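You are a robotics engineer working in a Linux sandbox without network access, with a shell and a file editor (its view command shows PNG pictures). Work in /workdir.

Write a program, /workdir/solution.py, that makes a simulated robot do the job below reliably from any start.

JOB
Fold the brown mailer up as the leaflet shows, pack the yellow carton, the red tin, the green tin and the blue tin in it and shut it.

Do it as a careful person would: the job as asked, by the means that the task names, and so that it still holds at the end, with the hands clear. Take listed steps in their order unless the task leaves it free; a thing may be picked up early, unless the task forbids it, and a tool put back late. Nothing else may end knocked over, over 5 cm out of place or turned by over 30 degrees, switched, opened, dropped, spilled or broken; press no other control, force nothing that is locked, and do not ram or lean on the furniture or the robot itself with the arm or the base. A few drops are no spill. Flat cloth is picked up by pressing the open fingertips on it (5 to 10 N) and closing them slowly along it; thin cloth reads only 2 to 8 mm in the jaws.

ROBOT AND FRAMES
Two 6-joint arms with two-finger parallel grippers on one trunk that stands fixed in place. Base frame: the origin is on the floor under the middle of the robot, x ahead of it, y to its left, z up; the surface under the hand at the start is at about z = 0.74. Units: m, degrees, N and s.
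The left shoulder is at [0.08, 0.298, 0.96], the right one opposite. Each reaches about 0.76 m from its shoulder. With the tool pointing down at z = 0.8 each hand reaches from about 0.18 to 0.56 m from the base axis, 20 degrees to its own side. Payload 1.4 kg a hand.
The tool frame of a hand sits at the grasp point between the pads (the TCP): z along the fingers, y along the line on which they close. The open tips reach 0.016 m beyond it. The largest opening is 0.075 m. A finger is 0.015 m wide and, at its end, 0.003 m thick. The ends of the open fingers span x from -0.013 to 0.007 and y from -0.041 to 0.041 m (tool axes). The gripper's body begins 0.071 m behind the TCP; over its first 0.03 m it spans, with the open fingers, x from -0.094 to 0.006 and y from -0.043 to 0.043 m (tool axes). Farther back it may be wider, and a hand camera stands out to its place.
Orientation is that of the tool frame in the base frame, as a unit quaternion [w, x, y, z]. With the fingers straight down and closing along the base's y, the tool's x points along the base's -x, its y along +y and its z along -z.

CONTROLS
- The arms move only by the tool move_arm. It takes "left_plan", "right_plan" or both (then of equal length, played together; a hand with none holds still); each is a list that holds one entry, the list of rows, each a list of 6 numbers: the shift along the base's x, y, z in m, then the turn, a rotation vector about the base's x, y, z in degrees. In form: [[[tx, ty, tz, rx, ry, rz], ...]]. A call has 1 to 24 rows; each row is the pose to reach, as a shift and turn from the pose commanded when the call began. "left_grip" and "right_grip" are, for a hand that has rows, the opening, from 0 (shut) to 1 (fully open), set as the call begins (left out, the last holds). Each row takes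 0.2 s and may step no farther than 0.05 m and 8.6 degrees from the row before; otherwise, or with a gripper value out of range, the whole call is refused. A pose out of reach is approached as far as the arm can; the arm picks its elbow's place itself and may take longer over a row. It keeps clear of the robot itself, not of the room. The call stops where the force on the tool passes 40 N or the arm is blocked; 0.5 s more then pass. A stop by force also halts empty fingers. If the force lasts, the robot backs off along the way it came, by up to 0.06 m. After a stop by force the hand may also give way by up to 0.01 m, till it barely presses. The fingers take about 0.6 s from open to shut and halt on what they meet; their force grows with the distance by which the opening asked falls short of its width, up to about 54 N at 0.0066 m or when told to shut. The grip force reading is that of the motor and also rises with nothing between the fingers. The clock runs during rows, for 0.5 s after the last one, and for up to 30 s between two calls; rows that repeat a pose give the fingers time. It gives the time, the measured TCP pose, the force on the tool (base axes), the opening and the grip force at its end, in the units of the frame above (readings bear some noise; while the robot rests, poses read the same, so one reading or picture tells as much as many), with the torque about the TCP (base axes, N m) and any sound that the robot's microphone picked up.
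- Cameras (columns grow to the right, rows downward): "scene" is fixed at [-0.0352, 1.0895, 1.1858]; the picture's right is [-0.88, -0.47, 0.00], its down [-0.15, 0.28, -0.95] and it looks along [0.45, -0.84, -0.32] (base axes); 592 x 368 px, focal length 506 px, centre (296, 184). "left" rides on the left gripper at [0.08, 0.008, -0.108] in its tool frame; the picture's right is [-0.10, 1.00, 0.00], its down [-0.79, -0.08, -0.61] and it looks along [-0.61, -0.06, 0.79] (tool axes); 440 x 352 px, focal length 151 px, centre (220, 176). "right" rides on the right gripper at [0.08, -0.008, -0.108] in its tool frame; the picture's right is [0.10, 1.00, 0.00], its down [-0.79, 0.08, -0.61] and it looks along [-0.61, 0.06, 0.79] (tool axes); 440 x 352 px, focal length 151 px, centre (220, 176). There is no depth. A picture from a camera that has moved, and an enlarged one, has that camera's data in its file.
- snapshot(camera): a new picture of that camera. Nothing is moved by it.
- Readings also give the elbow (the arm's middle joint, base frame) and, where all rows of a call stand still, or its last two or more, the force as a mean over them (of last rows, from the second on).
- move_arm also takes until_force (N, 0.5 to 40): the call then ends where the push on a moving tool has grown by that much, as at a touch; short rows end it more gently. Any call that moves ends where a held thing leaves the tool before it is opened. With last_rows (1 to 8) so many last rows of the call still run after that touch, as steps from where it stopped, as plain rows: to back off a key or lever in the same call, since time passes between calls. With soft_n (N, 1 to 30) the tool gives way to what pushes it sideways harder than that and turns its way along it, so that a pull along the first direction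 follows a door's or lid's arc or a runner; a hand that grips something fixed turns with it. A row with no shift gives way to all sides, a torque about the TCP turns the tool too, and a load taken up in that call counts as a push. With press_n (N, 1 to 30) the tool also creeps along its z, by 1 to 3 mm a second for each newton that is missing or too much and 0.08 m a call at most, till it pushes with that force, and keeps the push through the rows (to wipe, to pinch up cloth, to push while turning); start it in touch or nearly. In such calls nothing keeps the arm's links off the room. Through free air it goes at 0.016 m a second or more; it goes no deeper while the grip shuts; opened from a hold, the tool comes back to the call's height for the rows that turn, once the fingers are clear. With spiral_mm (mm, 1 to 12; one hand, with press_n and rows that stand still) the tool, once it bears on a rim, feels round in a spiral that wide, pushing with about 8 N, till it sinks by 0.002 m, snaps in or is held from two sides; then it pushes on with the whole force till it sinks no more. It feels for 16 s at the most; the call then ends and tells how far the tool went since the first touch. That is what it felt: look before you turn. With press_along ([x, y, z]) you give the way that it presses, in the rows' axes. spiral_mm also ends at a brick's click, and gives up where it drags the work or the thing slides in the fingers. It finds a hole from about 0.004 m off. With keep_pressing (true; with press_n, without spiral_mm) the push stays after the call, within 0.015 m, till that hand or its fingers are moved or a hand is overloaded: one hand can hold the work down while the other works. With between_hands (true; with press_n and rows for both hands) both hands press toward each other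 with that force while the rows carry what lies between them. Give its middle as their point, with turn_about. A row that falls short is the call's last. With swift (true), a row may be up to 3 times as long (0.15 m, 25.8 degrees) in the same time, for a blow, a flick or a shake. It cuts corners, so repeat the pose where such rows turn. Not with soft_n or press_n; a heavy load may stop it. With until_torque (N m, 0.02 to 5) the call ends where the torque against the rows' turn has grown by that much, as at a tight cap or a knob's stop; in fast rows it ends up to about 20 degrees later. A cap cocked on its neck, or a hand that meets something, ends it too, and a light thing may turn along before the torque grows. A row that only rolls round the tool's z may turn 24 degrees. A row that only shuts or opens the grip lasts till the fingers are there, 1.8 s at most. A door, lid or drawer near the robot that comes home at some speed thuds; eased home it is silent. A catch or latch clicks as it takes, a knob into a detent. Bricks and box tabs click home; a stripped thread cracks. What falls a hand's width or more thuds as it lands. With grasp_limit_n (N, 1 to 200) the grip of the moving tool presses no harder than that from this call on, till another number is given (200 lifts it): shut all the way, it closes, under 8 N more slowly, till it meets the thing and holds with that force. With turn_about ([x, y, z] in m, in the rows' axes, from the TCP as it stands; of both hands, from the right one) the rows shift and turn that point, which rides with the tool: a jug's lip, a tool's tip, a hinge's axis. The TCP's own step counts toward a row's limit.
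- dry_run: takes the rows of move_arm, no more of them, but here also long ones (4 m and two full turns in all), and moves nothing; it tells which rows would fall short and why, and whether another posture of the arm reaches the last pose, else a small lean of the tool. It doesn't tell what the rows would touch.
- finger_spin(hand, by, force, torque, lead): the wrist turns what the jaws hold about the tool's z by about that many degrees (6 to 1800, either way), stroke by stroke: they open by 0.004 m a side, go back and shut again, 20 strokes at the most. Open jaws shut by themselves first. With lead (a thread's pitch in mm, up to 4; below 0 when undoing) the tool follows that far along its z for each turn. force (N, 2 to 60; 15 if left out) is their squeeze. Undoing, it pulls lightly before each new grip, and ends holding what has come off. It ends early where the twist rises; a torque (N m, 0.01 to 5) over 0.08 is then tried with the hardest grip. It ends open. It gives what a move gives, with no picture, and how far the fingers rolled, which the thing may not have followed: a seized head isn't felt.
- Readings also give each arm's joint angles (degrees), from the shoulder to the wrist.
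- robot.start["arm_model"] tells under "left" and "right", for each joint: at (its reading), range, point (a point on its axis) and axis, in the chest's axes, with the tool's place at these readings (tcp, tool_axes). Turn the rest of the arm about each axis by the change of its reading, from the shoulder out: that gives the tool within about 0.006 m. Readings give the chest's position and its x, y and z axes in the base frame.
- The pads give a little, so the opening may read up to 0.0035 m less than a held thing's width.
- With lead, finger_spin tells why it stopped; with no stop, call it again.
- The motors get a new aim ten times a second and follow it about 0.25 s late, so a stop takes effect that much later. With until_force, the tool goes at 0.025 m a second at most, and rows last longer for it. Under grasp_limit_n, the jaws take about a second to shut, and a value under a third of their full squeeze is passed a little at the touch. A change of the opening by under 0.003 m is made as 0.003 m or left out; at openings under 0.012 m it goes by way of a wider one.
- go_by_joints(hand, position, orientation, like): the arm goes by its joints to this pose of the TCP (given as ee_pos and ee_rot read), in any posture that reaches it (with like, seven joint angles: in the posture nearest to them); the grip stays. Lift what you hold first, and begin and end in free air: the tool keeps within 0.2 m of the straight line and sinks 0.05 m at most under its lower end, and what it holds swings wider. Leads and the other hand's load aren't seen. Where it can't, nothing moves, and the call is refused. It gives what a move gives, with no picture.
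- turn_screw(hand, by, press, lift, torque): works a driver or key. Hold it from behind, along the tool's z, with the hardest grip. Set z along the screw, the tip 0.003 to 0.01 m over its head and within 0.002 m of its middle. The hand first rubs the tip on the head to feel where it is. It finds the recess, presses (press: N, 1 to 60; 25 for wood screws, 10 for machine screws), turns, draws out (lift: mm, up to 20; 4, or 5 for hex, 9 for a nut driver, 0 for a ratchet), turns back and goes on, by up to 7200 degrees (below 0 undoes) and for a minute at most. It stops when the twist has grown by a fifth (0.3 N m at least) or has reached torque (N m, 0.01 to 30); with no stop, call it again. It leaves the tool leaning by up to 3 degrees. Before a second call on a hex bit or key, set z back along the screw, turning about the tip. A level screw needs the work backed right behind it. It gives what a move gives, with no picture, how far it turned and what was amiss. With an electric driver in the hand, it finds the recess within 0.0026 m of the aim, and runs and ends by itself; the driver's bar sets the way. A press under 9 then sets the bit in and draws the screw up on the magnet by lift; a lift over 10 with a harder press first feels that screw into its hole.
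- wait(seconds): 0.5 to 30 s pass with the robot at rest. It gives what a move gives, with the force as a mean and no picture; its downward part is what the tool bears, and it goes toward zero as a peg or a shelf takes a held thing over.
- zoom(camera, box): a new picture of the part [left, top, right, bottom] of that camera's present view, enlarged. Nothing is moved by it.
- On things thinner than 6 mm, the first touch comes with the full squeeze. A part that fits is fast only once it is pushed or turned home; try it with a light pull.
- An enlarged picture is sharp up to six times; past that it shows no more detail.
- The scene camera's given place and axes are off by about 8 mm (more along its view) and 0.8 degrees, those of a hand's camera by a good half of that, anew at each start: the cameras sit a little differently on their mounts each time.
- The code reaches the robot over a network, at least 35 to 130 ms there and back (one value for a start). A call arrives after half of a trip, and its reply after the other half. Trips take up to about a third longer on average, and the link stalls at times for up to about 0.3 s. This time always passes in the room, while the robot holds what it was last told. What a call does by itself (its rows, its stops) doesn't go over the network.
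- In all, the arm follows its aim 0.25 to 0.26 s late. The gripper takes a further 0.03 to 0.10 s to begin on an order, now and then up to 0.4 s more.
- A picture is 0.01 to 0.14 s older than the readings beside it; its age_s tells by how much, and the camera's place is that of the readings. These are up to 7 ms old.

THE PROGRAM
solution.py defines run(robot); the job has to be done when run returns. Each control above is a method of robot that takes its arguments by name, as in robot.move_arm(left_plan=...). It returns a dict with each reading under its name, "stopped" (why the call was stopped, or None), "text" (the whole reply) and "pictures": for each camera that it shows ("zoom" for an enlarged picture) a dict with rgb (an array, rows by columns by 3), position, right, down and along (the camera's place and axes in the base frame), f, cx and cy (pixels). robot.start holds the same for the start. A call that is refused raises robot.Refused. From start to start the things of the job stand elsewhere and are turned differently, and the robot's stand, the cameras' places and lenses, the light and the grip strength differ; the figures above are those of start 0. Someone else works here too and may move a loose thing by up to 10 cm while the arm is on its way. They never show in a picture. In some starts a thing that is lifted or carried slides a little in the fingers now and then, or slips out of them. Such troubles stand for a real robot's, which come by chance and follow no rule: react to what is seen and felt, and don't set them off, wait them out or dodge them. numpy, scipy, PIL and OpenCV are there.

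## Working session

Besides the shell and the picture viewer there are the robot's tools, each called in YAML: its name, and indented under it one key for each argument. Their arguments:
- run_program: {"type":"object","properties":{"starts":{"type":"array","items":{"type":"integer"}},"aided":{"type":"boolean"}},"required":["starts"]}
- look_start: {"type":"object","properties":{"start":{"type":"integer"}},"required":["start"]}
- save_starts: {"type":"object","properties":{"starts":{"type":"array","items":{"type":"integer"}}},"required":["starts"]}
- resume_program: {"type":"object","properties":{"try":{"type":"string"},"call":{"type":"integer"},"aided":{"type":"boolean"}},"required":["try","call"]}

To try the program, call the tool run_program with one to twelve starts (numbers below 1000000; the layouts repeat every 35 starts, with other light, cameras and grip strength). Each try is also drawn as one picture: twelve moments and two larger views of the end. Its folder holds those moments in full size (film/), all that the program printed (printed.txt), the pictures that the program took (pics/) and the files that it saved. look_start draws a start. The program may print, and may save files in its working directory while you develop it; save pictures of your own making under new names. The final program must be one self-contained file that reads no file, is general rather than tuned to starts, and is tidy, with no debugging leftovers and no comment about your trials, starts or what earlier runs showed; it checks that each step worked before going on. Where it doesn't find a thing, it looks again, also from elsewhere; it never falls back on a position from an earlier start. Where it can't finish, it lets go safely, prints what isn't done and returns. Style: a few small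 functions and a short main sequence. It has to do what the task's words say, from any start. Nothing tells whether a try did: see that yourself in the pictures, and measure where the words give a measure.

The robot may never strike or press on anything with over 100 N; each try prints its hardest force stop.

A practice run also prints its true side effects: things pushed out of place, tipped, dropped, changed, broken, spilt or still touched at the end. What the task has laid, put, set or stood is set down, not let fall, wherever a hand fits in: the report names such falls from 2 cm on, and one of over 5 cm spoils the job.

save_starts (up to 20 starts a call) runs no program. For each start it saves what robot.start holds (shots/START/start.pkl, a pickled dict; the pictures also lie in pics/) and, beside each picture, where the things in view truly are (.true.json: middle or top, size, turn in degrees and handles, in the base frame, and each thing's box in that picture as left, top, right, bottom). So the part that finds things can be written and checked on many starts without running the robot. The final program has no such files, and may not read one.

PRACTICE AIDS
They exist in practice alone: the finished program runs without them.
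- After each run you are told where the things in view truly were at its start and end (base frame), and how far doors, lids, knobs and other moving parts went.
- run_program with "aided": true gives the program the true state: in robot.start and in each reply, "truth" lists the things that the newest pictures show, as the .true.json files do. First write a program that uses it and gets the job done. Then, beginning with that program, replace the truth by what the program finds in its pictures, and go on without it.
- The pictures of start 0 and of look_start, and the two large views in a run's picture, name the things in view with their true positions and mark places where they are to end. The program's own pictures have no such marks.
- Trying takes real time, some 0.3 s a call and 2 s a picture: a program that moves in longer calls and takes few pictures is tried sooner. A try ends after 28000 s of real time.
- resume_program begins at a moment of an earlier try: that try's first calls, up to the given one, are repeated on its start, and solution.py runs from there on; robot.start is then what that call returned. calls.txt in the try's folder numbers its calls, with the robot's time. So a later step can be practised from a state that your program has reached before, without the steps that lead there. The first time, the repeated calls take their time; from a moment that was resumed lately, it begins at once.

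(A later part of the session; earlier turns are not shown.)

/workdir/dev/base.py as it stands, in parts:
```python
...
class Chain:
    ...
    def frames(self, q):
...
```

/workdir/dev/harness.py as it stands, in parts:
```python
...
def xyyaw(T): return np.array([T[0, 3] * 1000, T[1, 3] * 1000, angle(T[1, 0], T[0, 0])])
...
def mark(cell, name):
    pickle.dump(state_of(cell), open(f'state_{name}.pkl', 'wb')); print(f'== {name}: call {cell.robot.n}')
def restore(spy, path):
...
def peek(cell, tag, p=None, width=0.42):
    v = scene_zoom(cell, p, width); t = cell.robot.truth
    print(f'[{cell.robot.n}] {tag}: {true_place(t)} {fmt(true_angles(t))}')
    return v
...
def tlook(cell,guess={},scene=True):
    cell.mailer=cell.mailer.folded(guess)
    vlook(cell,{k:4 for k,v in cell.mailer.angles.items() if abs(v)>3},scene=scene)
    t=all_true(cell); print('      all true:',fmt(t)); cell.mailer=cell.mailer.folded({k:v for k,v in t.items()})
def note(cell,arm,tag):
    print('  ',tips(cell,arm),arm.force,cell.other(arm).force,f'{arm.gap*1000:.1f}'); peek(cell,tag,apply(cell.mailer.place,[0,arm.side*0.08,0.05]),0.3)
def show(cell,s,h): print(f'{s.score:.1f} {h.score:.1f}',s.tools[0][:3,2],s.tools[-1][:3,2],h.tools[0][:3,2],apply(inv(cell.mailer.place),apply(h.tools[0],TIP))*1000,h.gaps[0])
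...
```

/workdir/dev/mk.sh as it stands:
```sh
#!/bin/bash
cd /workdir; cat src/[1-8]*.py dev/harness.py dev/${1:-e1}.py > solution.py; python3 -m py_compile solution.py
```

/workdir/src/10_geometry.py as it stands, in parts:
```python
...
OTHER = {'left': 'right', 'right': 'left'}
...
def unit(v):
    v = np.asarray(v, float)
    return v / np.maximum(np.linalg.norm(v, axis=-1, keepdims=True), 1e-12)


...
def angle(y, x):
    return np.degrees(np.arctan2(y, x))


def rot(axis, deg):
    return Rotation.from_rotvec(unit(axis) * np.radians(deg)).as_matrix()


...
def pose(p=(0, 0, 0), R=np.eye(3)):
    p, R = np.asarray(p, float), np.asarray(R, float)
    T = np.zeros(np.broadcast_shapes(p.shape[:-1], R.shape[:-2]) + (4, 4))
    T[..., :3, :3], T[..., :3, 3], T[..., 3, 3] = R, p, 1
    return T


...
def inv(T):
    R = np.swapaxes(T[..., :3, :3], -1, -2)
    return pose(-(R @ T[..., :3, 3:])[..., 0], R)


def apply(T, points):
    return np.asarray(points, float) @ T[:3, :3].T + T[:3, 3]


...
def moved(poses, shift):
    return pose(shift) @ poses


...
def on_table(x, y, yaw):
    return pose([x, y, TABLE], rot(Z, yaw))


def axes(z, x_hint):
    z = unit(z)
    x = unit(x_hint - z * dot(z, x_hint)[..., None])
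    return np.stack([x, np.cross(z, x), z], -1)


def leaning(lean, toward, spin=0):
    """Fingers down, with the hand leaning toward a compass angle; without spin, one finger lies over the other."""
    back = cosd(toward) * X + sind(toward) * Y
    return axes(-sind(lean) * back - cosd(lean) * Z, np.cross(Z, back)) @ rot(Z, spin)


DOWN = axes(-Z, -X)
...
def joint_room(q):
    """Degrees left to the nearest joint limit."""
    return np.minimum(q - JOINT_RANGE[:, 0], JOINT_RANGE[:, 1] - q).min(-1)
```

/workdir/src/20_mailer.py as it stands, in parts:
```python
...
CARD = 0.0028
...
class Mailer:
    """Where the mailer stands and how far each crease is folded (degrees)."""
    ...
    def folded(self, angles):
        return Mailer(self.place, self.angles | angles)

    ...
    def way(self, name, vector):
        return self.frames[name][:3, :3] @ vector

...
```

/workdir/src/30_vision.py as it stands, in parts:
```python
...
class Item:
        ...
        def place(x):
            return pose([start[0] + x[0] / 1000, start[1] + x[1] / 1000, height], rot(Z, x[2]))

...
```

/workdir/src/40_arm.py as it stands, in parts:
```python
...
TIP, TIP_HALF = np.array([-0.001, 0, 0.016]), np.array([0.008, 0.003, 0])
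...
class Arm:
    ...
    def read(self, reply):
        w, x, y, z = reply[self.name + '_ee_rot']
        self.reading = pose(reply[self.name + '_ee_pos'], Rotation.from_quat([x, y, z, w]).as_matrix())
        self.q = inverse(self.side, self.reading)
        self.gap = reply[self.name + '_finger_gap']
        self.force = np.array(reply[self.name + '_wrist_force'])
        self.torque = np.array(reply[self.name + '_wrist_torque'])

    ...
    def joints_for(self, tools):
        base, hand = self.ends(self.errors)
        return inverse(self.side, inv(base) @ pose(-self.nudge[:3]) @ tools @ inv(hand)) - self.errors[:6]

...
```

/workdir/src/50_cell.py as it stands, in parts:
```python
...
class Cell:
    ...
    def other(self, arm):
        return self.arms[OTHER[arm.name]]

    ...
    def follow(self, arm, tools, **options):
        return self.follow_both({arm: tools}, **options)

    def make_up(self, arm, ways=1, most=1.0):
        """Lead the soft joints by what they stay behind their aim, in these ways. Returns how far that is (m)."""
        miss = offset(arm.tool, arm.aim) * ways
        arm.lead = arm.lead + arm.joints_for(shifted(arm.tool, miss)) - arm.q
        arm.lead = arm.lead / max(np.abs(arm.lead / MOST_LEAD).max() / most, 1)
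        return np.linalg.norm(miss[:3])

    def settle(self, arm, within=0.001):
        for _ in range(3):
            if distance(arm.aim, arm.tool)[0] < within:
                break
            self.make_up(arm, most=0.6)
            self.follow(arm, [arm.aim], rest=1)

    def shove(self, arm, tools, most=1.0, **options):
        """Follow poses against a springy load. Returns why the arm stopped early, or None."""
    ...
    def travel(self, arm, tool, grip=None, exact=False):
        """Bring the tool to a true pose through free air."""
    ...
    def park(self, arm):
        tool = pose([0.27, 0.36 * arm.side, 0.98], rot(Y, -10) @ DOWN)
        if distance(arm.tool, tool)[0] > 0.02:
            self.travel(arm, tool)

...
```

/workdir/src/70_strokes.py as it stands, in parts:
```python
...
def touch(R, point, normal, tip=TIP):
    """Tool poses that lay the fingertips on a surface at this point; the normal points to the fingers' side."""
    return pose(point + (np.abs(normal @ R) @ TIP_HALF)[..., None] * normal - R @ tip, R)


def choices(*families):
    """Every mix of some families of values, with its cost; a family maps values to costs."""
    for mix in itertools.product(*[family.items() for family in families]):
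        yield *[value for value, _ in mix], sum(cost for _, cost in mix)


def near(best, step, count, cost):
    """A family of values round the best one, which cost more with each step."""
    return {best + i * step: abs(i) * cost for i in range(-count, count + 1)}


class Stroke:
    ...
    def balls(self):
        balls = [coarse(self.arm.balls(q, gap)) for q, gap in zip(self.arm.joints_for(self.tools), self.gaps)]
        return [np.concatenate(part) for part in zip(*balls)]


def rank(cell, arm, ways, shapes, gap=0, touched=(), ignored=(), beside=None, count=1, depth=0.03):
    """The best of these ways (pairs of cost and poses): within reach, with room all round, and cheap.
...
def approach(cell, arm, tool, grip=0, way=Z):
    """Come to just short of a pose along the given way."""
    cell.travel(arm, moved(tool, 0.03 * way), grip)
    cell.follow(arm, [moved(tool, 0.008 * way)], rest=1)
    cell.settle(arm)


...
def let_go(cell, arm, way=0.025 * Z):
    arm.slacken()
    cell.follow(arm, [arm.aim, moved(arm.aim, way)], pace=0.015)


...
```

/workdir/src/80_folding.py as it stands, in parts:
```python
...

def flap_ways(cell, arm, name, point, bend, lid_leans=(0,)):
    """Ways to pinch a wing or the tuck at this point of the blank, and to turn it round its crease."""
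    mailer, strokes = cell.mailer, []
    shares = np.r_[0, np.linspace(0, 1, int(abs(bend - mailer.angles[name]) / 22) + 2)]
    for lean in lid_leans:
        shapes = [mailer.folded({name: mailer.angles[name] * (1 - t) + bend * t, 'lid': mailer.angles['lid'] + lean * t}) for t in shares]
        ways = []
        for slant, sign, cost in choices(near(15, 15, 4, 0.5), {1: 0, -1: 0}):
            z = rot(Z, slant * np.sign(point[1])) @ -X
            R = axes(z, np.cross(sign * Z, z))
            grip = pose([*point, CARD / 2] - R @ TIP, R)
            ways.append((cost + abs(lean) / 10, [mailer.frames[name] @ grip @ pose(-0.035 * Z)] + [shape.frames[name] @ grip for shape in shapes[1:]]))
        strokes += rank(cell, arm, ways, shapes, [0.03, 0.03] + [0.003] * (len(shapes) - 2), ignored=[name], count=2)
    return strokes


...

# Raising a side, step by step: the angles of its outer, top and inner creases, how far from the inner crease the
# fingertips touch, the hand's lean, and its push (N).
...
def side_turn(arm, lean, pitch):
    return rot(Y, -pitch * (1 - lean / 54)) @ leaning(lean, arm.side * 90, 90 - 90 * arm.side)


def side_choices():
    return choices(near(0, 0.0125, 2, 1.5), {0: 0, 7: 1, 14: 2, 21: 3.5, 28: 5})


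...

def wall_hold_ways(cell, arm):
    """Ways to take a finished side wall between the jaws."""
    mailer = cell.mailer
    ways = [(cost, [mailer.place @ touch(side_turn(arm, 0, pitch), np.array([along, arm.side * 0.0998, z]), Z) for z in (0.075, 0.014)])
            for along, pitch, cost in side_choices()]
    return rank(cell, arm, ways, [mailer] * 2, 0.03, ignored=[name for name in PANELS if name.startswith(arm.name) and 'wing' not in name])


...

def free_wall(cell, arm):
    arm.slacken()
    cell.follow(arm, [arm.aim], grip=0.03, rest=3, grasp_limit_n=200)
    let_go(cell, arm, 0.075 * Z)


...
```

View /workdir/runs/068_start14/film.png

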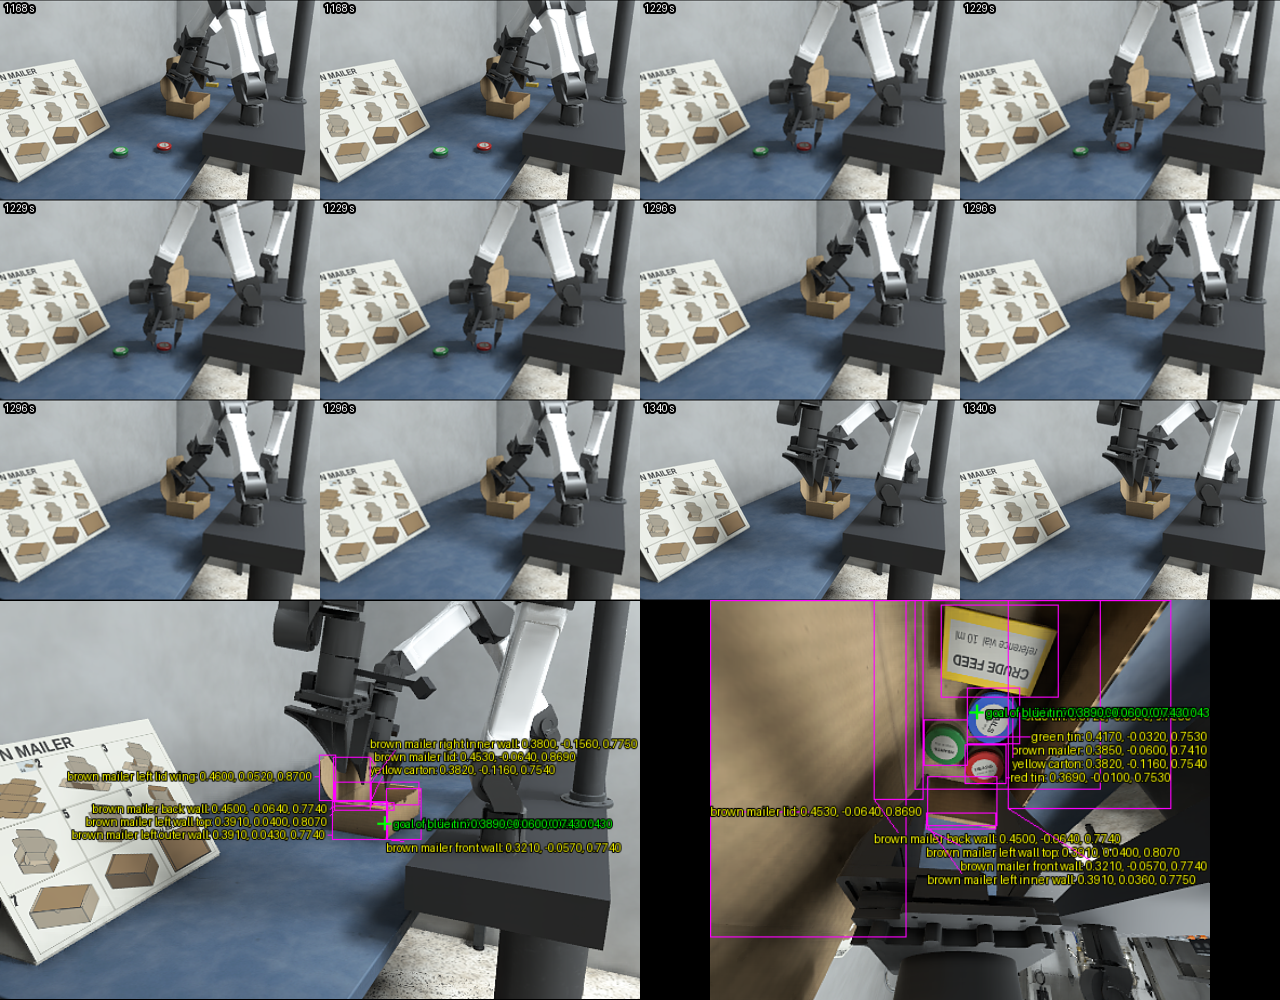

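```bash
cd /workdir && cat > src/85_closing.py <<'EOF'


# ---------------------------------------------------------------- shutting

def astride(R, point, toward, gap):
    """The pose with the tip of one pad at a point, and the other pad a gap away on this side of it."""
    return pose(point - R @ (TIP - np.sign(R[:, 1] @ toward) * gap / 2 * Y), R)


def wing_ways(cell, arm, bend=156, radius=0.037):
    """Ways to push a wing round with one finger, and to squeeze it toward the lid, which the other finger backs."""
    mailer, name = cell.mailer, arm.name + ' wing'
    rest, back = mailer.angles[name], -mailer.way('lid', Z)
    bends = np.r_[rest - 14, np.linspace(rest, 90, 4), 110, 128, 144, bend]
    shapes = [mailer.folded({name: max(a, rest)}) for a in bends]
    points = [mailer.folded({name: a}).point(name, -0.02, radius, -CARD / 2 - 0.003 * (a < 70)) for a in bends]
    gaps = [0.05 if a <= 90 else (mailer.point('lid', 0, 0, -CARD / 2) - point) @ back + max(130 - a, 0) / 4000 for a, point in zip(bends, points)]
    ways = []
    for lean, toward, spin, cost in choices(near(65, 10, 2, 0.7), near(90, 8, 2, 1.5), {90: 0, -90: 0}):
        R = mailer.place[:3, :3] @ leaning(lean, arm.side * toward, spin)
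        ways.append((cost, [astride(R, point, back, gap) for point, gap in zip(points, gaps)]))
    return rank(cell, arm, ways, shapes, gaps, [name, 'lid'], count=3, depth=0.075)


def shut_ways(cell, arm, lid_reach=0.04):
    """Ways to take lid and tuck between the jaws, to squeeze the tuck in, and to swing the lid down."""
    mailer, strokes = cell.mailer, []
    lid, tuck = mailer.angles['lid'], mailer.angles['tuck']
    steps = [(lid, tuck), (lid, tuck), (lid, (tuck + 110) / 2), (lid, 110), (20, 110), (40, 110), (58, 110), (70, 108)]
    shapes = [mailer.folded({'lid': a, 'tuck': b}) for a, b in steps]
    ways = []
    for along, lean, spin, cost in choices(near(0, 0.02, 2, 1), near(0, 12, 3, 1), {1: 0, -1: 0}):
        path, gaps = [], []
        for shape in shapes:
            point = shape.point('tuck', along, 0.04, -CARD / 2)
            chord = shape.point('lid', along, 0.1247 - lid_reach, -CARD / 2) - point
            across = unit(chord)
            z = rot(across, lean) @ np.cross(across, shape.way('lid', Y))
            z *= np.sign(z @ shape.way('lid', Z))
            gaps.append(np.linalg.norm(chord))
            path.append(astride(axes(z, np.cross(spin * across, z)), point, across, gaps[-1]))
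        ways.append((cost, [path[0] @ pose(-0.03 * Z)] + path[1:]))
    return rank(cell, arm, ways, shapes, gaps, ['lid', 'tuck'], count=3)
EOF
cat > dev/t.py <<'EOF'
exec(open('/workdir/dev/lib.py').read())
exec(open('/workdir/dev/harness.py').read())
class S: pass
cell=restore(S(),'/workdir/runs/068_start14/state_packed.pkl'); cell.items={}
ang=cell.mailer.angles|{'lid':0,'back':89}
def sc(s): return max([round(float(k.score),1) for k in s],default=None)
L,R=cell.arms.values()
print(xyyaw(cell.leaflet))
for x,y,yaw in [(0.385,-0.06,0),(0.35,-0.06,0),(0.35,0,0),(0.32,0,0),(0.35,-0.06,20),(0.35,0.0,-20),(0.35,-0.06,45),(0.35,0,-45),(0.35,-0.1,90),(0.35,0,-90)]:
    t0=time.time()
    cell.mailer=Mailer(on_table(x,y,yaw),ang)
    w=[sc(wing_ways(cell,a)) for a in (L,R)]; h0=[sc(wall_hold_ways(cell,a)) for a in (L,R)]
    cell.mailer=cell.mailer.folded({'left wing':92,'right wing':92}); h=[sc(wall_hold_ways(cell,a)) for a in (L,R)]
    tk=[[sc(flap_ways(cell,a,'tuck',(0.265,a.side*0.04),b,(l,))) for b,l in ((105,0),(105,-20),(105,-40),(80,0),(80,-20))] for a in (L,R)]
    cell.mailer=cell.mailer.folded({'tuck':60})
    c=[[sc(shut_ways(cell,a,r)) for r in (0.04,0.025)] for a in (L,R)]
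    print(x,y,yaw,'wing',w,'hold',h0,h,'tuck',tk,'shut',c,round(time.time()-t0,1))
EOF
python3 dev/t.py
```

```text
[592.4 252.6   2. ]
0.385 -0.06 0 wing [8.8, 12.0] hold [7.0, 7.0] [None, None] tuck [[None, 1.6, -0.4, 5.5, 3.5], [None, None, 1.4, 6.8, 4.8]] shut [[None, None], [None, None]] 0.5
0.35 -0.06 0 wing [9.0, 12.0] hold [2.4, 2.4] [None, None] tuck [[None, 3.4, 2.0, 7.3, 5.3], [None, 1.0, 2.0, 6.6, 5.4]] shut [[None, None], [None, None]] 0.5
0.35 0 0 wing [10.5, 10.5] hold [2.4, 2.4] [None, None] tuck [[None, -0.1, 2.0, 7.3, 5.3], [None, 0.9, 2.0, 7.3, 5.3]] shut [[None, None], [None, None]] 0.5
0.32 0 0 wing [10.5, 10.5] hold [None, None] [None, None] tuck [[None, 2.7, 2.0, 7.3, 5.3], [None, 3.5, 2.0, 7.3, 5.3]] shut [[None, None], [None, None]] 0.5
0.35 -0.06 20 wing [6.3, 9.4] hold [None, 7.0] [None, None] tuck [[None, 4.0, 2.0, 7.3, 5.3], [None, None, None, 0.0, -2.0]] shut [[None, None], [None, None]] 0.5
0.35 0.0 -20 wing [10.5, 5.8] hold [7.0, None] [None, None] tuck [[None, None, None, 0.2, -1.8], [None, 5.9, 3.9, 9.2, 7.2]] shut [[None, None], [None, None]] 0.5
0.35 -0.06 45 wing [1.5, None] hold [None, 7.0] [None, None] tuck [[None, 1.6, 3.9, 5.5, 7.2], [None, None, None, None, None]] shut [[5.4, 2.4], [None, None]] 0.4
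0.35 0 -45 wing [None, -5.3] hold [7.0, None] [None, None] tuck [[None, None, None, None, None], [None, 3.0, 3.9, 6.5, 7.2]] shut [[None, None], [5.4, 2.4]] 0.4
0.35 -0.1 90 wing [None, None] hold [None, 7.0] [None, None] tuck [[None, None, None, None, None], [None, 3.7, 1.7, 7.0, 5.0]] shut [[None, None], [None, None]] 0.4
0.35 0 -90 wing [None, None] hold [7.0, None] [None, None] tuck [[None, 2.9, 0.9, 6.3, 4.3], [None, None, None, None, 1.4]] shut [[None, None], [3.1, None]] 0.4
```

```bash
cd /workdir && python3 - <<'EOF'
s=open('src/80_folding.py').read()
a=s.index('def wall_hold_ways'); b=s.index('def free_wall')
s=s[:a]+'''def wall_hold_ways(cell, arm, stroke=None):
    """Ways to take a finished side wall, or else the front wall, between the jaws, clear of the other hand's stroke."""
    mailer = cell.mailer
    grips = [(cost, side_turn(arm, 0, pitch), (along, arm.side * 0.0998, 0.014)) for along, pitch, cost in side_choices()]
    grips += [(cost + 6, rot(X, -arm.side * tilt) @ rot(Z, spin) @ DOWN, (-0.0645, arm.side * along, 0.026))
              for along, tilt, spin, cost in choices(near(0.035, 0.015, 2, 0.5), near(0, 10, 3, 1), {90: 0, -90: 0})]
    shapes, beside = (stroke.shapes[::-1], stroke.balls()) if stroke else ([mailer], None)
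    rises = np.r_[np.zeros(len(shapes)), 0.061][:, None] * Z
    ways = [(cost, mailer.place @ moved(touch(R, np.array(point), Z), rises)) for cost, R, point in grips]
    return rank(cell, arm, ways, shapes + [mailer], 0.026, beside=beside)


def hold_wall(cell, hold):
    arm, astride = hold.arm, hold.tools[0]
    approach(cell, arm, hold.tools[-1], 0.026)
    cell.follow(arm, [astride], rest=1)
    cell.settle(arm)
    cell.follow(arm, [astride], grip=0, rest=4, grasp_limit_n=50)
    arm.push = -12 * Z
    cell.follow(arm, [astride], rest=1)


'''+s[b:]
open('src/80_folding.py','w').write(s)
s=open('src/85_closing.py').read()
s=s.replace("steps = [(lid, tuck), (lid, tuck), (lid, (tuck + 110) / 2), (lid, 110), (20, 110), (40, 110), (58, 110), (70, 108)]","steps = [(lid, tuck), (lid, tuck), (18, tuck + 8), (20, 90), (20, 110), (40, 110), (58, 110), (70, 108)]")
a=s.index("    ways = []\n    for along, lean, spin, cost in choices(near(0, 0.02")
s=s[:a]+'''    points = [shape.point('tuck', 0, 0.04, -CARD / 2) for shape in shapes]
    chords = [shape.point('lid', 0, 0.1247 - lid_reach, -CARD / 2) - point for shape, point in zip(shapes, points)]
    chords[:2] = chords[2:3] * 2
    gaps, crease, ways = np.linalg.norm(chords, axis=1) + [0.004, 0.004, *[0] * 6], mailer.way('lid', Y), []
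    for along, lean, spin, cost in choices(near(0, 0.02, 2, 1), near(0, 12, 3, 1), {1: 0, -1: 0}):
        path = []
        for point, across, gap in zip(points, unit(chords), gaps):
            z = rot(across, lean) @ np.cross(crease, across)
            path.append(astride(axes(z, np.cross(spin * across, z)), point + along * crease, across, gap))
        ways.append((cost, [path[0] @ pose(-0.02 * Z)] + path[1:]))
    return rank(cell, arm, ways, shapes, gaps, ['lid', 'tuck'], count=3)
'''
open('src/85_closing.py','w').write(s)
EOF
cat > dev/t.py <<'EOF'
exec(open('/workdir/dev/lib.py').read())
exec(open('/workdir/dev/harness.py').read())
class S: pass
cell=restore(S(),'/workdir/runs/068_start14/state_packed.pkl'); cell.items={}
ang=cell.mailer.angles|{'lid':0,'back':89}
def sc(s): return max([round(float(k.score),1) for k in s],default=None)
L,R=cell.arms.values()
def pair(ss):
    p=[(round(float(s.score),1),sc(wall_hold_ways(cell,cell.other(s.arm),s))) for s in ss]
    return max([q for q in p if q[1] is not None],key=sum,default=None)
for x,y,yaw in [(0.385,-0.06,0),(0.35,-0.06,0),(0.35,0,0),(0.385,-0.06,20),(0.35,-0.06,20),(0.35,0.0,-20),(0.35,-0.06,45)]:
    t0=time.time()
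    cell.mailer=Mailer(on_table(x,y,yaw),ang)
    w=[pair(wing_ways(cell,a)) for a in (L,R)]
    w2=[]
    for a in (L,R):
        cell.mailer=Mailer(on_table(x,y,yaw),ang|{OTHER[a.name]+' wing':92}); w2.append(pair(wing_ways(cell,a)))
    cell.mailer=cell.mailer.folded({'left wing':92,'right wing':92})
    tk=[[pair(flap_ways(cell,a,'tuck',(0.265,a.side*0.05),b,(l,))) for b,l in ((105,-20),(105,-40),(80,0))] for a in (L,R)]
    cell.mailer=cell.mailer.folded({'tuck':60})
    c=[[sc(shut_ways(cell,a,r)) for r in (0.04,0.03)] for a in (L,R)]
    print(x,y,yaw,'wing',w,w2,'\n    tuck',tk,'shut',c,round(time.time()-t0,1))
EOF
python3 dev/t.py
```

```text
0.385 -0.06 0 wing [(8.8, 3.5), (12.0, 3.5)] [(8.8, 3.5), (12.0, 3.5)] 
    tuck [[(-3.0, -3.9), (-5.0, 0.3), (5.5, -8.3)], [None, (-4.0, 0.3), (6.0, -8.1)]] shut [[None, None], [None, None]] 2.6
0.35 -0.06 0 wing [(9.0, 3.5), (12.0, 3.5)] [(9.0, 3.5), (12.0, 3.5)] 
    tuck [[(-2.3, -3.9), (-3.1, 0.3), (7.3, -8.1)], [None, (0.8, -0.2), None]] shut [[None, None], [None, None]] 3.0
0.35 0 0 wing [(10.5, 3.5), (10.5, 3.5)] [(10.5, 3.5), (10.5, 3.5)] 
    tuck [[(-5.8, -3.9), (-1.6, -0.2), (7.3, -8.1)], [(-6.7, -3.9), (-0.7, -0.2), (7.3, -8.1)]] shut [[None, None], [None, None]] 3.3
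0.385 -0.06 20 wing [(6.3, 3.5), (9.0, 3.6)] [(6.3, 3.5), (9.0, 3.5)] 
    tuck [[(-1.1, -4.1), (-3.1, 0.9), (7.3, -8.1)], [None, None, None]] shut [[None, -0.4], [None, None]] 2.8
0.35 -0.06 20 wing [(6.3, 3.5), (9.4, 3.5)] [(6.3, 3.5), (9.4, 3.5)] 
    tuck [[(-1.1, -3.9), (1.5, -2.1), (7.3, -8.1)], [None, None, None]] shut [[3.8, 3.9], [None, None]] 2.8
0.35 0.0 -20 wing [(10.5, 3.5), (5.8, 3.5)] [(10.5, 3.5), (5.8, 3.5)] 
    tuck [[None, None, (1.1, -0.2)], [(-4.7, -3.9), (3.9, -0.2), None]] shut [[None, None], [2.3, 3.9]] 3.3
0.35 -0.06 45 wing [(1.5, 3.5), None] [(1.5, 3.5), None] 
    tuck [[(-3.7, -10.0), (-3.1, -0.3), None], [None, None, None]] shut [[5.4, 2.9], [None, None]] 2.2
```

```bash
cd /workdir && cat >> src/85_closing.py <<'EOF'


def fold_wing(cell, stroke):
    arm, tools = stroke.arm, stroke.tools
    approach(cell, arm, tools[0], stroke.gaps[0], -tools[0][:3, 2])
    for tool, gap in zip(tools[1:], stroke.gaps[1:]):
        cell.follow(arm, [tool], grip=gap, pace=0.005, rest=1)
        cell.make_up(arm, most=0.6)
        note(cell, arm, 'wing')
    cell.follow(arm, tools[-1:], rest=1)
    cell.robot.wait(seconds=8)
    note(cell, arm, 'dwelt')
    for tool, gap in list(zip(tools, stroke.gaps))[-2:-6:-1]:
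        cell.follow(arm, [tool], grip=gap)
    let_go(cell, arm, -0.04 * arm.tool[:3, 2])
EOF
python3 - <<'EOF'
s=open('/workdir/dev/harness.py').read()
s=s.replace("peek(cell,tag,apply(cell.mailer.place,[0,arm.side*0.08,0.05]),0.3)","peek(cell,tag,apply(cell.mailer.place,[0,arm.side*0.04,NOTE_Z[0]]),0.42)\nNOTE_Z=[0.05]")
s+='''
def with_wall(cell,strokes):
    pairs=[(s,h) for s in strokes for h in wall_hold_ways(cell,cell.other(s.arm),s)]
    return max(pairs,key=lambda p:p[0].score+p[1].score)
'''
open('/workdir/dev/harness.py','w').write(s)
EOF
cat > dev/e16.py <<'EOF'
def experiment(spy):
    cell = restore(spy,'/workdir/runs/068_start14/state_packed.pkl'); NOTE_Z[0]=0.11
    for side in ('left','right'):
        arm=cell.arms[side]
        s,h=with_wall(cell,wing_ways(cell,arm)); show(cell,s,h); print(s.gaps*1000)
        cell.park(arm); hold_wall(cell,h); note(cell,h.arm,'held')
        fold_wing(cell,s); free_wall(cell,h.arm); tlook(cell,{side+' wing':90})
        mark(cell,side+'wing')
EOF
dev/mk.sh e16
```

```text
(no output)
```

resume_program:
  try: "068_start14"
  call: 865
  aided: true

```text
start 14: the program ran to its end; ended at 1464 s after 87 calls; force stops 0; side effects: none; picture: runs/069_start14/film.png
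truly, at the start (base frame, m): brown mailer middle [0.372, 0.043, 0.741], turned -92.0 degrees; yellow carton middle [0.529, -0.175, 0.751], turned -54.0 degrees; brown mailer inside top [0.376, 0.043, 0.743], turned -92.0 degrees; red tin middle [0.313, 0.359, 0.75], turned 120.0 degrees; green tin middle [0.526, 0.245, 0.75], turned -123.0 degrees; blue tin middle [0.27, -0.25, 0.75], turned -76.0 degrees; brown mailer right front ear middle [0.272, -0.082, 0.741], turned to -0.0 degrees (shut 90.0, open 0.0); brown mailer right outer wall middle [0.367, -0.093, 0.741], turned to 0.0 degrees (shut 90.0, open 0.0); brown mailer front wall middle [0.276, 0.047, 0.741], turned to 0.0 degrees (shut 90.0, open 0.0); brown mailer right wall top middle [0.365, -0.129, 0.741], turned to 0.0 degrees (shut 90.0, open 0.0); brown mailer right inner wall middle [0.364, -0.164, 0.741], turned to 0.0 degrees (shut 90.0, open 0.0); brown mailer left front ear middle [0.282, 0.175, 0.741], turned to -0.0 degrees (shut 90.0, open 0.0); brown mailer left outer wall middle [0.378, 0.179, 0.741], turned to 0.0 degrees (shut 90.0, open 0.0); brown mailer left wall top middle [0.379, 0.215, 0.741], turned to 0.0 degrees (shut 90.0, open 0.0); brown mailer right back ear middle [0.462, -0.089, 0.741], turned to 0.0 degrees (shut 90.0, open 0.0); brown mailer left inner wall middle [0.381, 0.25, 0.741], turned to 0.0 degrees (shut 90.0, open 0.0)
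truly, at the end (base frame, m): brown mailer middle [0.388, -0.06, 0.741], turned -94.0 degrees; yellow carton middle [0.383, -0.116, 0.754], turned -4.0 degrees; brown mailer inside top [0.392, -0.06, 0.743], turned -94.0 degrees; red tin middle [0.371, -0.01, 0.753], turned -154.0 degrees; green tin middle [0.419, -0.033, 0.753], turned -4.0 degrees; blue tin middle [0.374, -0.069, 0.753], turned 74.0 degrees; brown mailer right lid wing middle [0.425, -0.153, 0.871], turned to 94.9 degrees (shut 90.0, open 0.0); brown mailer front wall middle [0.324, -0.056, 0.774], turned to 89.9 degrees (shut 90.0, open 0.0); brown mailer left wall top middle [0.394, 0.04, 0.807], turned to 88.9 degrees (shut 90.0, open 0.0); brown mailer right wall top middle [0.381, -0.16, 0.807], turned to 85.6 degrees (shut 90.0, open 0.0); brown mailer right back ear middle [0.417, -0.162, 0.773], turned to 89.6 degrees (shut 90.0, open 0.0); brown mailer left inner wall middle [0.394, 0.036, 0.775], turned to 90.5 degrees (shut 90.0, open 0.0); brown mailer left outer wall middle [0.394, 0.043, 0.774], turned to 89.6 degrees (shut 90.0, open 0.0); brown mailer left lid wing middle [0.437, 0.027, 0.871], turned to 94.2 degrees (shut 90.0, open 0.0); brown mailer right outer wall middle [0.381, -0.164, 0.774], turned to 89.6 degrees (shut 90.0, open 0.0); brown mailer right inner wall middle [0.381, -0.156, 0.775], turned to 93.7 degrees (shut 90.0, open 0.0)
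truly, parts that move: brown mailer right front ear turns from 90 (shut) to 0 (open) degrees: -0 at the start, -0 to 89.7 on the way, 89.6 at the end; brown mailer right outer wall turns from 90 (shut) to 0 (open) degrees: 0 at the start, 0 to 90.2 on the way, 89.6 at the end; brown mailer front wall turns from 90 (shut) to 0 (open) degrees: 0 at the start, 0 to 90.3 on the way, 89.9 at the end; brown mailer right wall top turns from 90 (shut) to 0 (open) degrees: 0 at the start, 0 to 85.9 on the way, 85.6 at the end; brown mailer right inner wall turns from 90 (shut) to 0 (open) degrees: 0 at the start, 0 to 94.8 on the way, 93.7 at the end; brown mailer left front ear turns from 90 (shut) to 0 (open) degrees: -0 at the start, -0 to 89.6 on the way, 89.6 at the end; brown mailer left outer wall turns from 90 (shut) to 0 (open) degrees: 0 at the start, 0 to 89.6 on the way, 89.6 at the end; brown mailer left wall top turns from 90 (shut) to 0 (open) degrees: 0 at the start, 0 to 89.2 on the way, 88.9 at the end
 -61.  -4. 741.   0.] RT=86 LW=94 RI=94 RO=90 RW=-2 RFE=90 RBE=90 LT=89 LO=90
      all true: RT=86 LW=94 RI=94 RO=90 RW=-2 RFE=90 RBE=90 LT=89 LO=90
== leftwing: call 910
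12.0 2.1 [ 0.1  0.9 -0.4] [ 0.1  0.9 -0.4] [ 0.  0. -1.] [-64.5  35.   26. ] 0.026
[50.  50.  50.  50.  50.  41.6 31.9 24.3 17.7]
   [-64.5  36.1  23.1 -66.7  36.1  23.1] [-0.9  0.3 10.2] [ 0.4 -0.7 -0.1] 2.2
[920] held: [387. -61.  -4. 741.   0.] front=90 LI=90 LO=90 LT=89 back=89 RFE=90 RI=94 RT=86 RO=90 LW=94
   [ 124.9 -128.6  105.8   75.2 -128.5  106. ] [ 4.2 -2.8 -2. ] [-0.8 -0.4  9.3] 49.7
[925] wing: [387. -61.  -4. 741.   0.] front=90 RW=-2 LI=90 LO=90 LT=89 RBE=90 RT=86 back=89 RO=90 RFE=90
   [ 106.6 -126.   108.8   57.1 -125.9  108.8] [ 6.3 -3.6 -4.1] [ 0.8  0.7 10.3] 49.5
[927] wing: [387. -61.  -4. 742.   0.] front=90 RW=10 LI=90 LO=90 LT=89 RBE=90 RT=86 RO=90 RI=94 back=90
   [  91.2 -115.7  109.    42.  -115.4  108.4] [ 5.8 -4.  -2.8] [-1.3  0.8 10.2] 49.3
[929] wing: [387. -61.  -4. 742.   0.] front=90 RW=30 LI=90 RT=86 LO=90 RBE=90 LT=89 RO=90 RI=94 back=91
   [ 81.3 -93.6 108.   31.8 -93.9 108.1] [ 3.4 -4.7 -2.5] [-0.5 -0.3 10.8] 49.5
[931] wing: [387. -61.  -4. 742.   0.] front=90 RW=84 RT=86 RBE=90 LI=90 LO=90 LT=89 RO=90 RI=94 lid=3
   [ 73.6 -79.6 108.8  32.  -79.6 109.3] [ 3.9 -4.9 -3.8] [ 0.1  0.2 10.1] 41.6
[933] wing: [387. -60.  -4. 741.   0.] RW=110 front=90 RT=86 RBE=90 LI=90 LO=90 LT=89 RI=94 RO=90
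   [ 71.6 -70.4 109.3  39.9 -70.5 109.4] [ 0.5 -3.  -1.7] [0.  0.8 9.9] 31.7
[935] wing: [387. -60.  -4. 741.   0.] RW=130 front=90 RT=86 RBE=90 LI=90 lid=-2 LO=90 LT=89 RI=94 RO=90
   [ 70.8 -62.7 108.4  46.  -62.6 108.4] [ 0.2 -3.1 -1.9] [ 0.4  0.  10.3] 24.8
[937] wing: [387. -60.  -4. 741.   0.] RW=146 front=90 RT=86 lid=-3 RBE=90 LI=90 LO=90 LT=89 RI=94 RO=90
   [ 69.8 -58.5 108.8  52.  -58.6 108.7] [-4.5  0.1  0.9] [ 1.3 -0.3 10.6] 17.8
[939] wing: [387. -60.  -4. 741.   0.] RW=157 front=90 lid=-3 RT=86 RBE=90 LI=90 LO=90 LT=89 RI=94 RO=90
   [ 70.4 -57.8 108.2  52.6 -57.8 108.2] [-5.1 -1.1  2.8] [ 0.3 -0.5  9.8] 17.8
[942] dwelt: [388. -60.  -4. 741.   0.] RW=159 front=90 lid=-3 RT=86 RBE=90 LI=90 LO=90 LT=89 RI=94 RO=90
[952] look: seen [383.2 -60.8  -4. ] front=87 back=89 LFE=86 LBE=86 LW=90 LO=89 LT=86 LI=90 RFE=87 RBE=90 RW=93 RO=94 RT=78 RI=94 agree 703 | true [388. -60.  -4. 741.   0.] RW=95 front=90 LT=89 RT=86 RBE=90 LI=90 LO=90 LW=94 RO=90 RI=94
      all true: RW=95 front=90 LT=89 RT=86 RBE=90 LI=90 LO=90 LW=94 RO=90 RI=94
== rightwing: call 952
```

```bash
cd /workdir && sed -i 's/for slant, sign, cost in choices(near(15, 15, 4, 0.5), {1: 0, -1: 0}):/for slant, sign, cost in choices(near(15, 15, 5, 0.5), {1: 0, -1: 0}):/' src/80_folding.py && cat > dev/t.py <<'EOF'
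exec(open('/workdir/dev/lib.py').read())
exec(open('/workdir/dev/harness.py').read())
class S: pass
cell=restore(S(),'/workdir/runs/068_start14/state_packed.pkl'); cell.items={}
ang=cell.mailer.angles|{'lid':0,'back':89}
def sc(s): return max([round(float(k.score),1) for k in s],default=None)
L,R=cell.arms.values()
def slant(s): return int(round(angle(*np.abs((inv(cell.mailer.frames['tuck'])@s.tools[1])[[1,0],2]))))
def pair(ss,f=lambda s:0):
    p=[(round(float(s.score),1),sc(wall_hold_ways(cell,cell.other(s.arm),s)),f(s)) for s in ss]
    return max([q for q in p if q[1] is not None],key=lambda q:q[0]+q[1],default=None)
for x,y,yaw in [(0.385,-0.06,0),(0.35,-0.06,0),(0.35,0,0),(0.35,-0.06,10),(0.35,-0.06,20),(0.35,-0.06,30),(0.35,0.0,-20)]:
    t0=time.time()
    cell.mailer=Mailer(on_table(x,y,yaw),ang)
    tk=[[pair(flap_ways(cell,a,'tuck',(u,a.side*v),105,(l,)),slant) for u,v,l in ((0.275,0.07,0),(0.27,0.06,0),(0.275,0.07,-12))] for a in (L,R)]
    w2=[]
    for a in (L,R):
        cell.mailer=Mailer(on_table(x,y,yaw),ang|{OTHER[a.name]+' wing':92,'tuck':63}); w2.append(pair(wing_ways(cell,a)))
    cell.mailer=cell.mailer.folded({'left wing':92,'right wing':92})
    c=[[sc(shut_ways(cell,a,r)) for r in (0.04,0.03)] for a in (L,R)]
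    print(x,y,yaw,'tuck',tk,'\n    wing',w2,'shut',c,round(time.time()-t0,1))
EOF
python3 dev/t.py
```

```text
0.385 -0.06 0 tuck [[None, None, (1.6, 3.5, 90)], [None, None, None]] 
    wing [(8.8, 1.4, 0), (12.0, 2.6, 0)] shut [[None, None], [None, None]] 1.4
0.35 -0.06 0 tuck [[None, None, None], [None, None, None]] 
    wing [(9.0, 3.0, 0), (12.0, 3.5, 0)] shut [[None, None], [None, None]] 1.3
0.35 0 0 tuck [[None, None, None], [None, None, None]] 
    wing [(10.5, 3.5, 0), (10.5, 2.5, 0)] shut [[None, None], [None, None]] 1.3
0.35 -0.06 10 tuck [[None, None, None], [None, None, None]] 
    wing [(6.4, -0.0, 0), (11.3, 3.5, 0)] shut [[None, None], [None, None]] 1.0
0.35 -0.06 20 tuck [[None, None, None], [None, None, None]] 
    wing [(4.5, -5.1, 0), (9.4, 3.5, 0)] shut [[4.4, 3.9], [None, None]] 0.9
0.35 -0.06 30 tuck [[None, None, None], [None, None, None]] 
    wing [(2.6, -5.8, 0), (7.6, 3.5, 0)] shut [[4.4, 2.9], [None, None]] 0.8
0.35 0.0 -20 tuck [[None, None, None], [None, None, None]] 
    wing [(10.5, 3.5, 0), (3.7, -5.8, 0)] shut [[None, None], [3.5, 3.9]] 1.1
```

```bash
cd /workdir && cat > dev/t.py <<'EOF'
exec(open('/workdir/dev/lib.py').read())
exec(open('/workdir/dev/harness.py').read())
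class S: pass
cell=restore(S(),'/workdir/runs/068_start14/state_packed.pkl'); cell.items={}
ang=cell.mailer.angles|{'lid':0,'back':89}
L,R=cell.arms.values()
np.set_printoptions(precision=0)
for x,y,yaw in [(0.385,-0.06,0),(0.35,-0.06,20),(0.35,-0.06,-20)]:
  M=Mailer(on_table(x,y,yaw),ang)
  print(x,y,yaw)
  for slant in (30,45,60,75,90):
    for sign in (1,-1):
        z = rot(Z, slant) @ -X; Rm = axes(z, np.cross(sign * Z, z)); grip = pose([0.275,0.07, CARD / 2] - Rm @ TIP, Rm)
        T=np.array([M.folded({'tuck':t}).frames['tuck']@grip for t in (0,50,105)]); q=L.joints_for(T)
        print('  ',slant,sign,T[0,2,0].round(1),*q,joint_room(q))
EOF
python3 dev/t.py
```

```text
0.385 -0.06 0
   30 1 0.5 [ 22.  33.  75.  60.  62. 117.] [ 30.   7. 131. -14.  84. 112.] [  33.   50.  144. -117.   93.   85.] [  1.   6. -29.]
   30 -1 -0.5 [ 30.  41.  52.  71.  64. -53.] [ 44.   7. 123.  -6.  95. -60.] [  50.   53.  139. -115.  109.  -99.] [ 17.  52. -27.]
   45 1 0.7 [ 18.  30.  88.  44.  47. 117.] [ 23.  13. 132. -25.  64. 109.] [  25.   47.  142. -109.   70.   86.] [  1.   9. -21.]
   45 -1 -0.7 [ 25.  32.  72.  53.  50. -53.] [ 36.   5. 131. -18.  75. -64.] [  41.   51.  144. -115.   86.  -97.] [ 35.  44. -27.]
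   60 1 0.9 [ 15.  31.  99.  25.  33. 122.] [ 18.  23. 129. -35.  45. 109.] [  19.   45.  135. -100.   49.   87.] [ -4.   9. -12.]
   60 -1 -0.9 [ 21.  27.  88.  33.  35. -49.] [ 28.   9. 135. -30.  55. -65.] [  32.   48.  145. -111.   61.  -96.] [ 33.  40. -23.]
   75 1 1.0 [ 14.  34. 111.  -9.  20. 139.] [ 15.  35. 123. -47.  28. 114.] [ 15.  45. 124. -88.  30.  85.] [-21.   4.   0.]
   75 -1 -1.0 [ 17.  25. 104.   2.  22. -36.] [ 22.  17. 135. -45.  35. -62.] [  23.   45.  141. -103.   38.  -96.] [ 20.  33. -15.]
   90 1 1.0 [  15.   50.  117.  -78.   15. -175.] [ 14.  50. 113. -74.  15. 135.] [ 14.  46. 112. -70.  15.  80.] [-57. -17.  13.]
   90 -1 -1.0 [ 15.  33. 118. -62.  15.   4.] [ 17.  31. 131. -73.  17. -46.] [  18.   43.  133.  -87.   18. -101.] [13. 15.  1.]
0.35 -0.06 20
   30 1 0.5 [ 27.   8. 111.  39.  69. 144.] [ 47.  -6. 143.  -9. 114. 134.] [  54.   53.  153. -132.  133.   74.] [-26. -16. -44.]
   30 -1 -0.5 [ 34.  18.  88.  49.  72. -29.] [ 58.   4. 125.   3. 122. -38.] [  65.   56.  136. -122.  143. -111.] [ 39.  50. -34.]
   45 1 0.7 [ 23.   4. 126.  16.  58. 146.] [ 38.  -4. 152. -31.  94. 126.] [  44.   48.  158. -127.  108.   79.] [-28.  -8. -39.]
   45 -1 -0.7 [ 30.   8. 107.  27.  62. -27.] [ 53.  -3. 139. -18. 108. -46.] [  61.   52.  147. -122.  125. -105.] [ 60.  36. -34.]
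   60 1 0.9 [ 20.   6. 139. -14.  48. 153.] [ 29.   7. 156. -53.  74. 124.] [  32.   43.  158. -118.   82.   81.] [-35.  -6. -30.]
   60 -1 -0.9 [ 26.   2. 124.   3.  53. -22.] [ 45.  -5. 150. -37.  89. -51.] [  52.   49.  156. -122.  102. -101.] [ 51.  25. -34.]
   75 1 1.0 [ 19.  18. 148. -54.  41. 166.] [ 22.  22. 153. -74.  54. 126.] [  23.   37.  154. -105.   58.   81.] [-48.  -8. -17.]
   75 -1 -1.0 [ 22.   3. 139. -30.  44. -12.] [ 36.   2. 157. -58.  68. -51.] [  41.   45.  159. -119.   76. -100.] [ 36.  18. -31.]
   90 1 1.0 [  20.   41.  148.  -99.   40. -176.] [ 18.  39. 145. -95.  38. 134.] [ 18.  33. 145. -89.  38.  79.] [-58. -16.  -1.]
   90 -1 -1.0 [ 20.  15. 149. -74.  40.   4.] [ 27.  17. 158. -85.  48. -46.] [  30.   39.  158. -108.   50. -101.] [ 14.   3. -20.]
0.35 -0.06 -20
   30 1 0.5 [24. 48. 50. 80. 60. 98.] [ 26.  13. 123.  -8.  65.  97.] [  27.   50.  139. -113.   67.   91.] [  8.  21. -25.]
   30 -1 -0.5 [ 33.  57.  23.  93.  60. -72.] [ 40.   6. 124.  -5.  76. -74.] [  43.   53.  143. -118.   83.  -93.] [ -7.  44. -30.]
   45 1 0.7 [21. 48. 59. 73. 45. 94.] [ 21.  21. 119. -10.  46.  94.] [  21.   50.  131. -105.   46.   92.] [ 15.  24. -17.]
   45 -1 -0.7 [ 28.  48.  45.  80.  45. -76.] [ 32.   8. 126. -10.  54. -78.] [  33.   52.  142. -116.   59.  -91.] [  8.  40. -28.]
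   60 1 0.9 [18. 51. 64. 69. 30. 89.] [ 18.  31. 111. -10.  29.  91.] [ 18.  51. 120. -97.  29.  94.] [19. 27. -9.]
   60 -1 -0.9 [ 24.  45.  56.  73.  30. -80.] [ 25.  14. 124. -13.  34. -81.] [  26.   50.  137. -110.   36.  -90.] [ 15.  32. -22.]
   75 1 1.0 [17. 56. 66. 68. 15. 83.] [ 17.  42. 100.  -5.  13.  87.] [ 17.  54. 107. -89.  13.  96.] [13. 11. -1.]
   75 -1 -1.0 [ 20.  47.  62.  70.  15. -86.] [ 20.  23. 118. -13.  15. -85.] [  20.   50.  129. -104.   16.  -87.] [ 13.  13. -16.]
   90 1 1.0 [ 18.  98.  13. 173.   2. -11.] [ 18.  97.  13. 174.   2. -61.] [  18.   94.   13.  175.    2. -115.] [-85. -86. -87.]
   90 -1 -1.0 [ 18.  88.  13. 180.   2. 172.] [ 18.  66.  64. 151.   2. 123.] [ 18.  71.  68. 142.   2.  67.] [-92. -63. -54.]
```

```bash
cd /workdir && python3 - <<'EOF'
s=open('src/80_folding.py').read()
a=s.index('def flap_ways'); b=s.index('# Raising a side')
s=s[:a]+'''def flap_ways(cell, arm, name, points, far, rest):
    """Ways to pinch a wing or the tuck at one of these points of the blank, to turn it to the far angles, and back to rest."""
    mailer = cell.mailer
    start = {hinge: mailer.angles[hinge] for hinge in far}
    shapes = [mailer] + [mailer.folded({hinge: np.interp(step, (0, 4, 6), (start[hinge], far[hinge], rest[hinge])) for hinge in far})
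                         for step in range(7)]
    ways = []
    for (u, v), slant, sign, cost in choices(points, near(30, 15, 3, 0.5), {1: 0, -1: 0}):
        z = rot(Z, slant * arm.side) @ -X
        R = axes(z, np.cross(sign * Z, z))
        grip = pose([u, v * arm.side, CARD / 2] - R @ TIP, R)
        ways.append((cost, [mailer.frames[name] @ grip @ pose(-0.045 * Z)] + [shape.frames[name] @ grip for shape in shapes[1:]]))
    return rank(cell, arm, ways, shapes, [0.03, 0.03] + [0.003] * 6, ignored=[name], count=4)


def turn_flap(cell, stroke, dwell=8):
    arm, tools = stroke.arm, stroke.tools
    cell.travel(arm, tools[0], 0.03, exact=True)
    cell.follow(arm, tools[1:2], rest=1)
    cell.follow(arm, tools[1:2], grip=0, rest=4, grasp_limit_n=40)
    note(cell, arm, 'pinched')
    cell.shove(arm, tools[2:6], 0.5)
    cell.robot.wait(seconds=dwell)
    note(cell, arm, 'turned')
    cell.shove(arm, tools[6:], 0.5)
    note(cell, arm, 'back')
    cell.follow(arm, [arm.aim], grip=0.03, rest=2, grasp_limit_n=200)
    let_go(cell, arm, -0.05 * arm.tool[:3, 2])


'''+s[b:]
open('src/80_folding.py','w').write(s)
EOF
cat > dev/t.py <<'EOF'
exec(open('/workdir/dev/lib.py').read())
exec(open('/workdir/dev/harness.py').read())
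class S: pass
cell=restore(S(),'/workdir/runs/068_start14/state_packed.pkl'); cell.items={}
ang=cell.mailer.angles|{'lid':0,'back':89}
def sc(s): return max([round(float(k.score),1) for k in s],default=None)
L,R=cell.arms.values()
def slant(s):
    T=inv(cell.mailer.frames['tuck'])@s.tools[1]
    return int(round(angle(*np.abs(T[[1,0],2])))),int(apply(T,TIP)[1]*1000)
def pair(ss,f=lambda s:0):
    p=[(round(float(s.score),1),sc(wall_hold_ways(cell,cell.other(s.arm),s)),f(s)) for s in ss]
    return max([q for q in p if q[1] is not None],key=lambda q:q[0]+q[1],default=None)
P={(0.278,0.06):0,(0.278,0.04):1,(0.278,0.02):2}
for x,y,yaw in [(0.385,-0.06,0),(0.35,-0.06,0),(0.35,0,0),(0.35,-0.06,10),(0.35,-0.06,20),(0.35,-0.06,30),(0.35,0.0,-20)]:
  for w in (0,92):
    t0=time.time()
    cell.mailer=Mailer(on_table(x,y,yaw),ang|{'left wing':w,'right wing':w})
    tk=[[pair(flap_ways(cell,a,'tuck',P,{'tuck':105,'lid':l},{'tuck':62,'lid':r}),slant) for l,r in ((-30,10),(-40,0))] for a in (L,R)]
    print(x,y,yaw,w,'tuck',tk,round(time.time()-t0,1))
EOF
python3 dev/t.py
```

```text
0.385 -0.06 0 0 tuck [[None, (11.5, -1.9, (45, 59))], [None, (11.0, -0.6, (60, -59))]] 1.1
0.385 -0.06 0 92 tuck [[None, (9.5, -8.1, (45, 19))], [None, (9.5, -4.0, (45, -20))]] 0.8
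0.35 -0.06 0 0 tuck [[None, (10.5, -0.2, (75, 59))], [None, (11.0, 1.4, (60, -59))]] 1.0
0.35 -0.06 0 92 tuck [[None, (10.0, -8.1, (30, 39))], [None, (9.5, -2.3, (45, -20))]] 0.9
0.35 0 0 0 tuck [[None, (11.0, 1.3, (60, 59))], [None, (11.0, -1.9, (60, -59))]] 1.0
0.35 0 0 92 tuck [[None, (9.5, -3.2, (45, 19))], [None, (11.0, -6.5, (30, -39))]] 0.8
0.35 -0.06 10 0 tuck [[None, (11.0, -6.8, (60, 59))], [(7.7, -7.5, (30, -59)), (7.7, 0.3, (30, -59))]] 0.9
0.35 -0.06 10 92 tuck [[None, (11.0, -8.1, (30, 40))], [(7.0, -8.8, (45, -20)), (7.5, -2.5, (45, -20))]] 0.9
0.35 -0.06 20 0 tuck [[None, (12.0, -1.9, (30, 59))], [None, None]] 0.5
0.35 -0.06 20 92 tuck [[None, (11.0, -8.1, (30, 39))], [None, None]] 0.5
0.35 -0.06 30 0 tuck [[(12.0, -8.2, (30, 59)), (12.0, -1.9, (30, 59))], [None, None]] 0.6
0.35 -0.06 30 92 tuck [[(11.0, -8.2, (30, 39)), (11.0, -6.2, (30, 39))], [None, None]] 0.6
0.35 0.0 -20 0 tuck [[(-5.1, -0.7, (45, 20)), (-5.1, 0.3, (45, 20))], [None, (12.0, -3.1, (30, -59))]] 0.7
0.35 0.0 -20 92 tuck [[None, None], [None, (11.0, -9.6, (30, -39))]] 0.5
```

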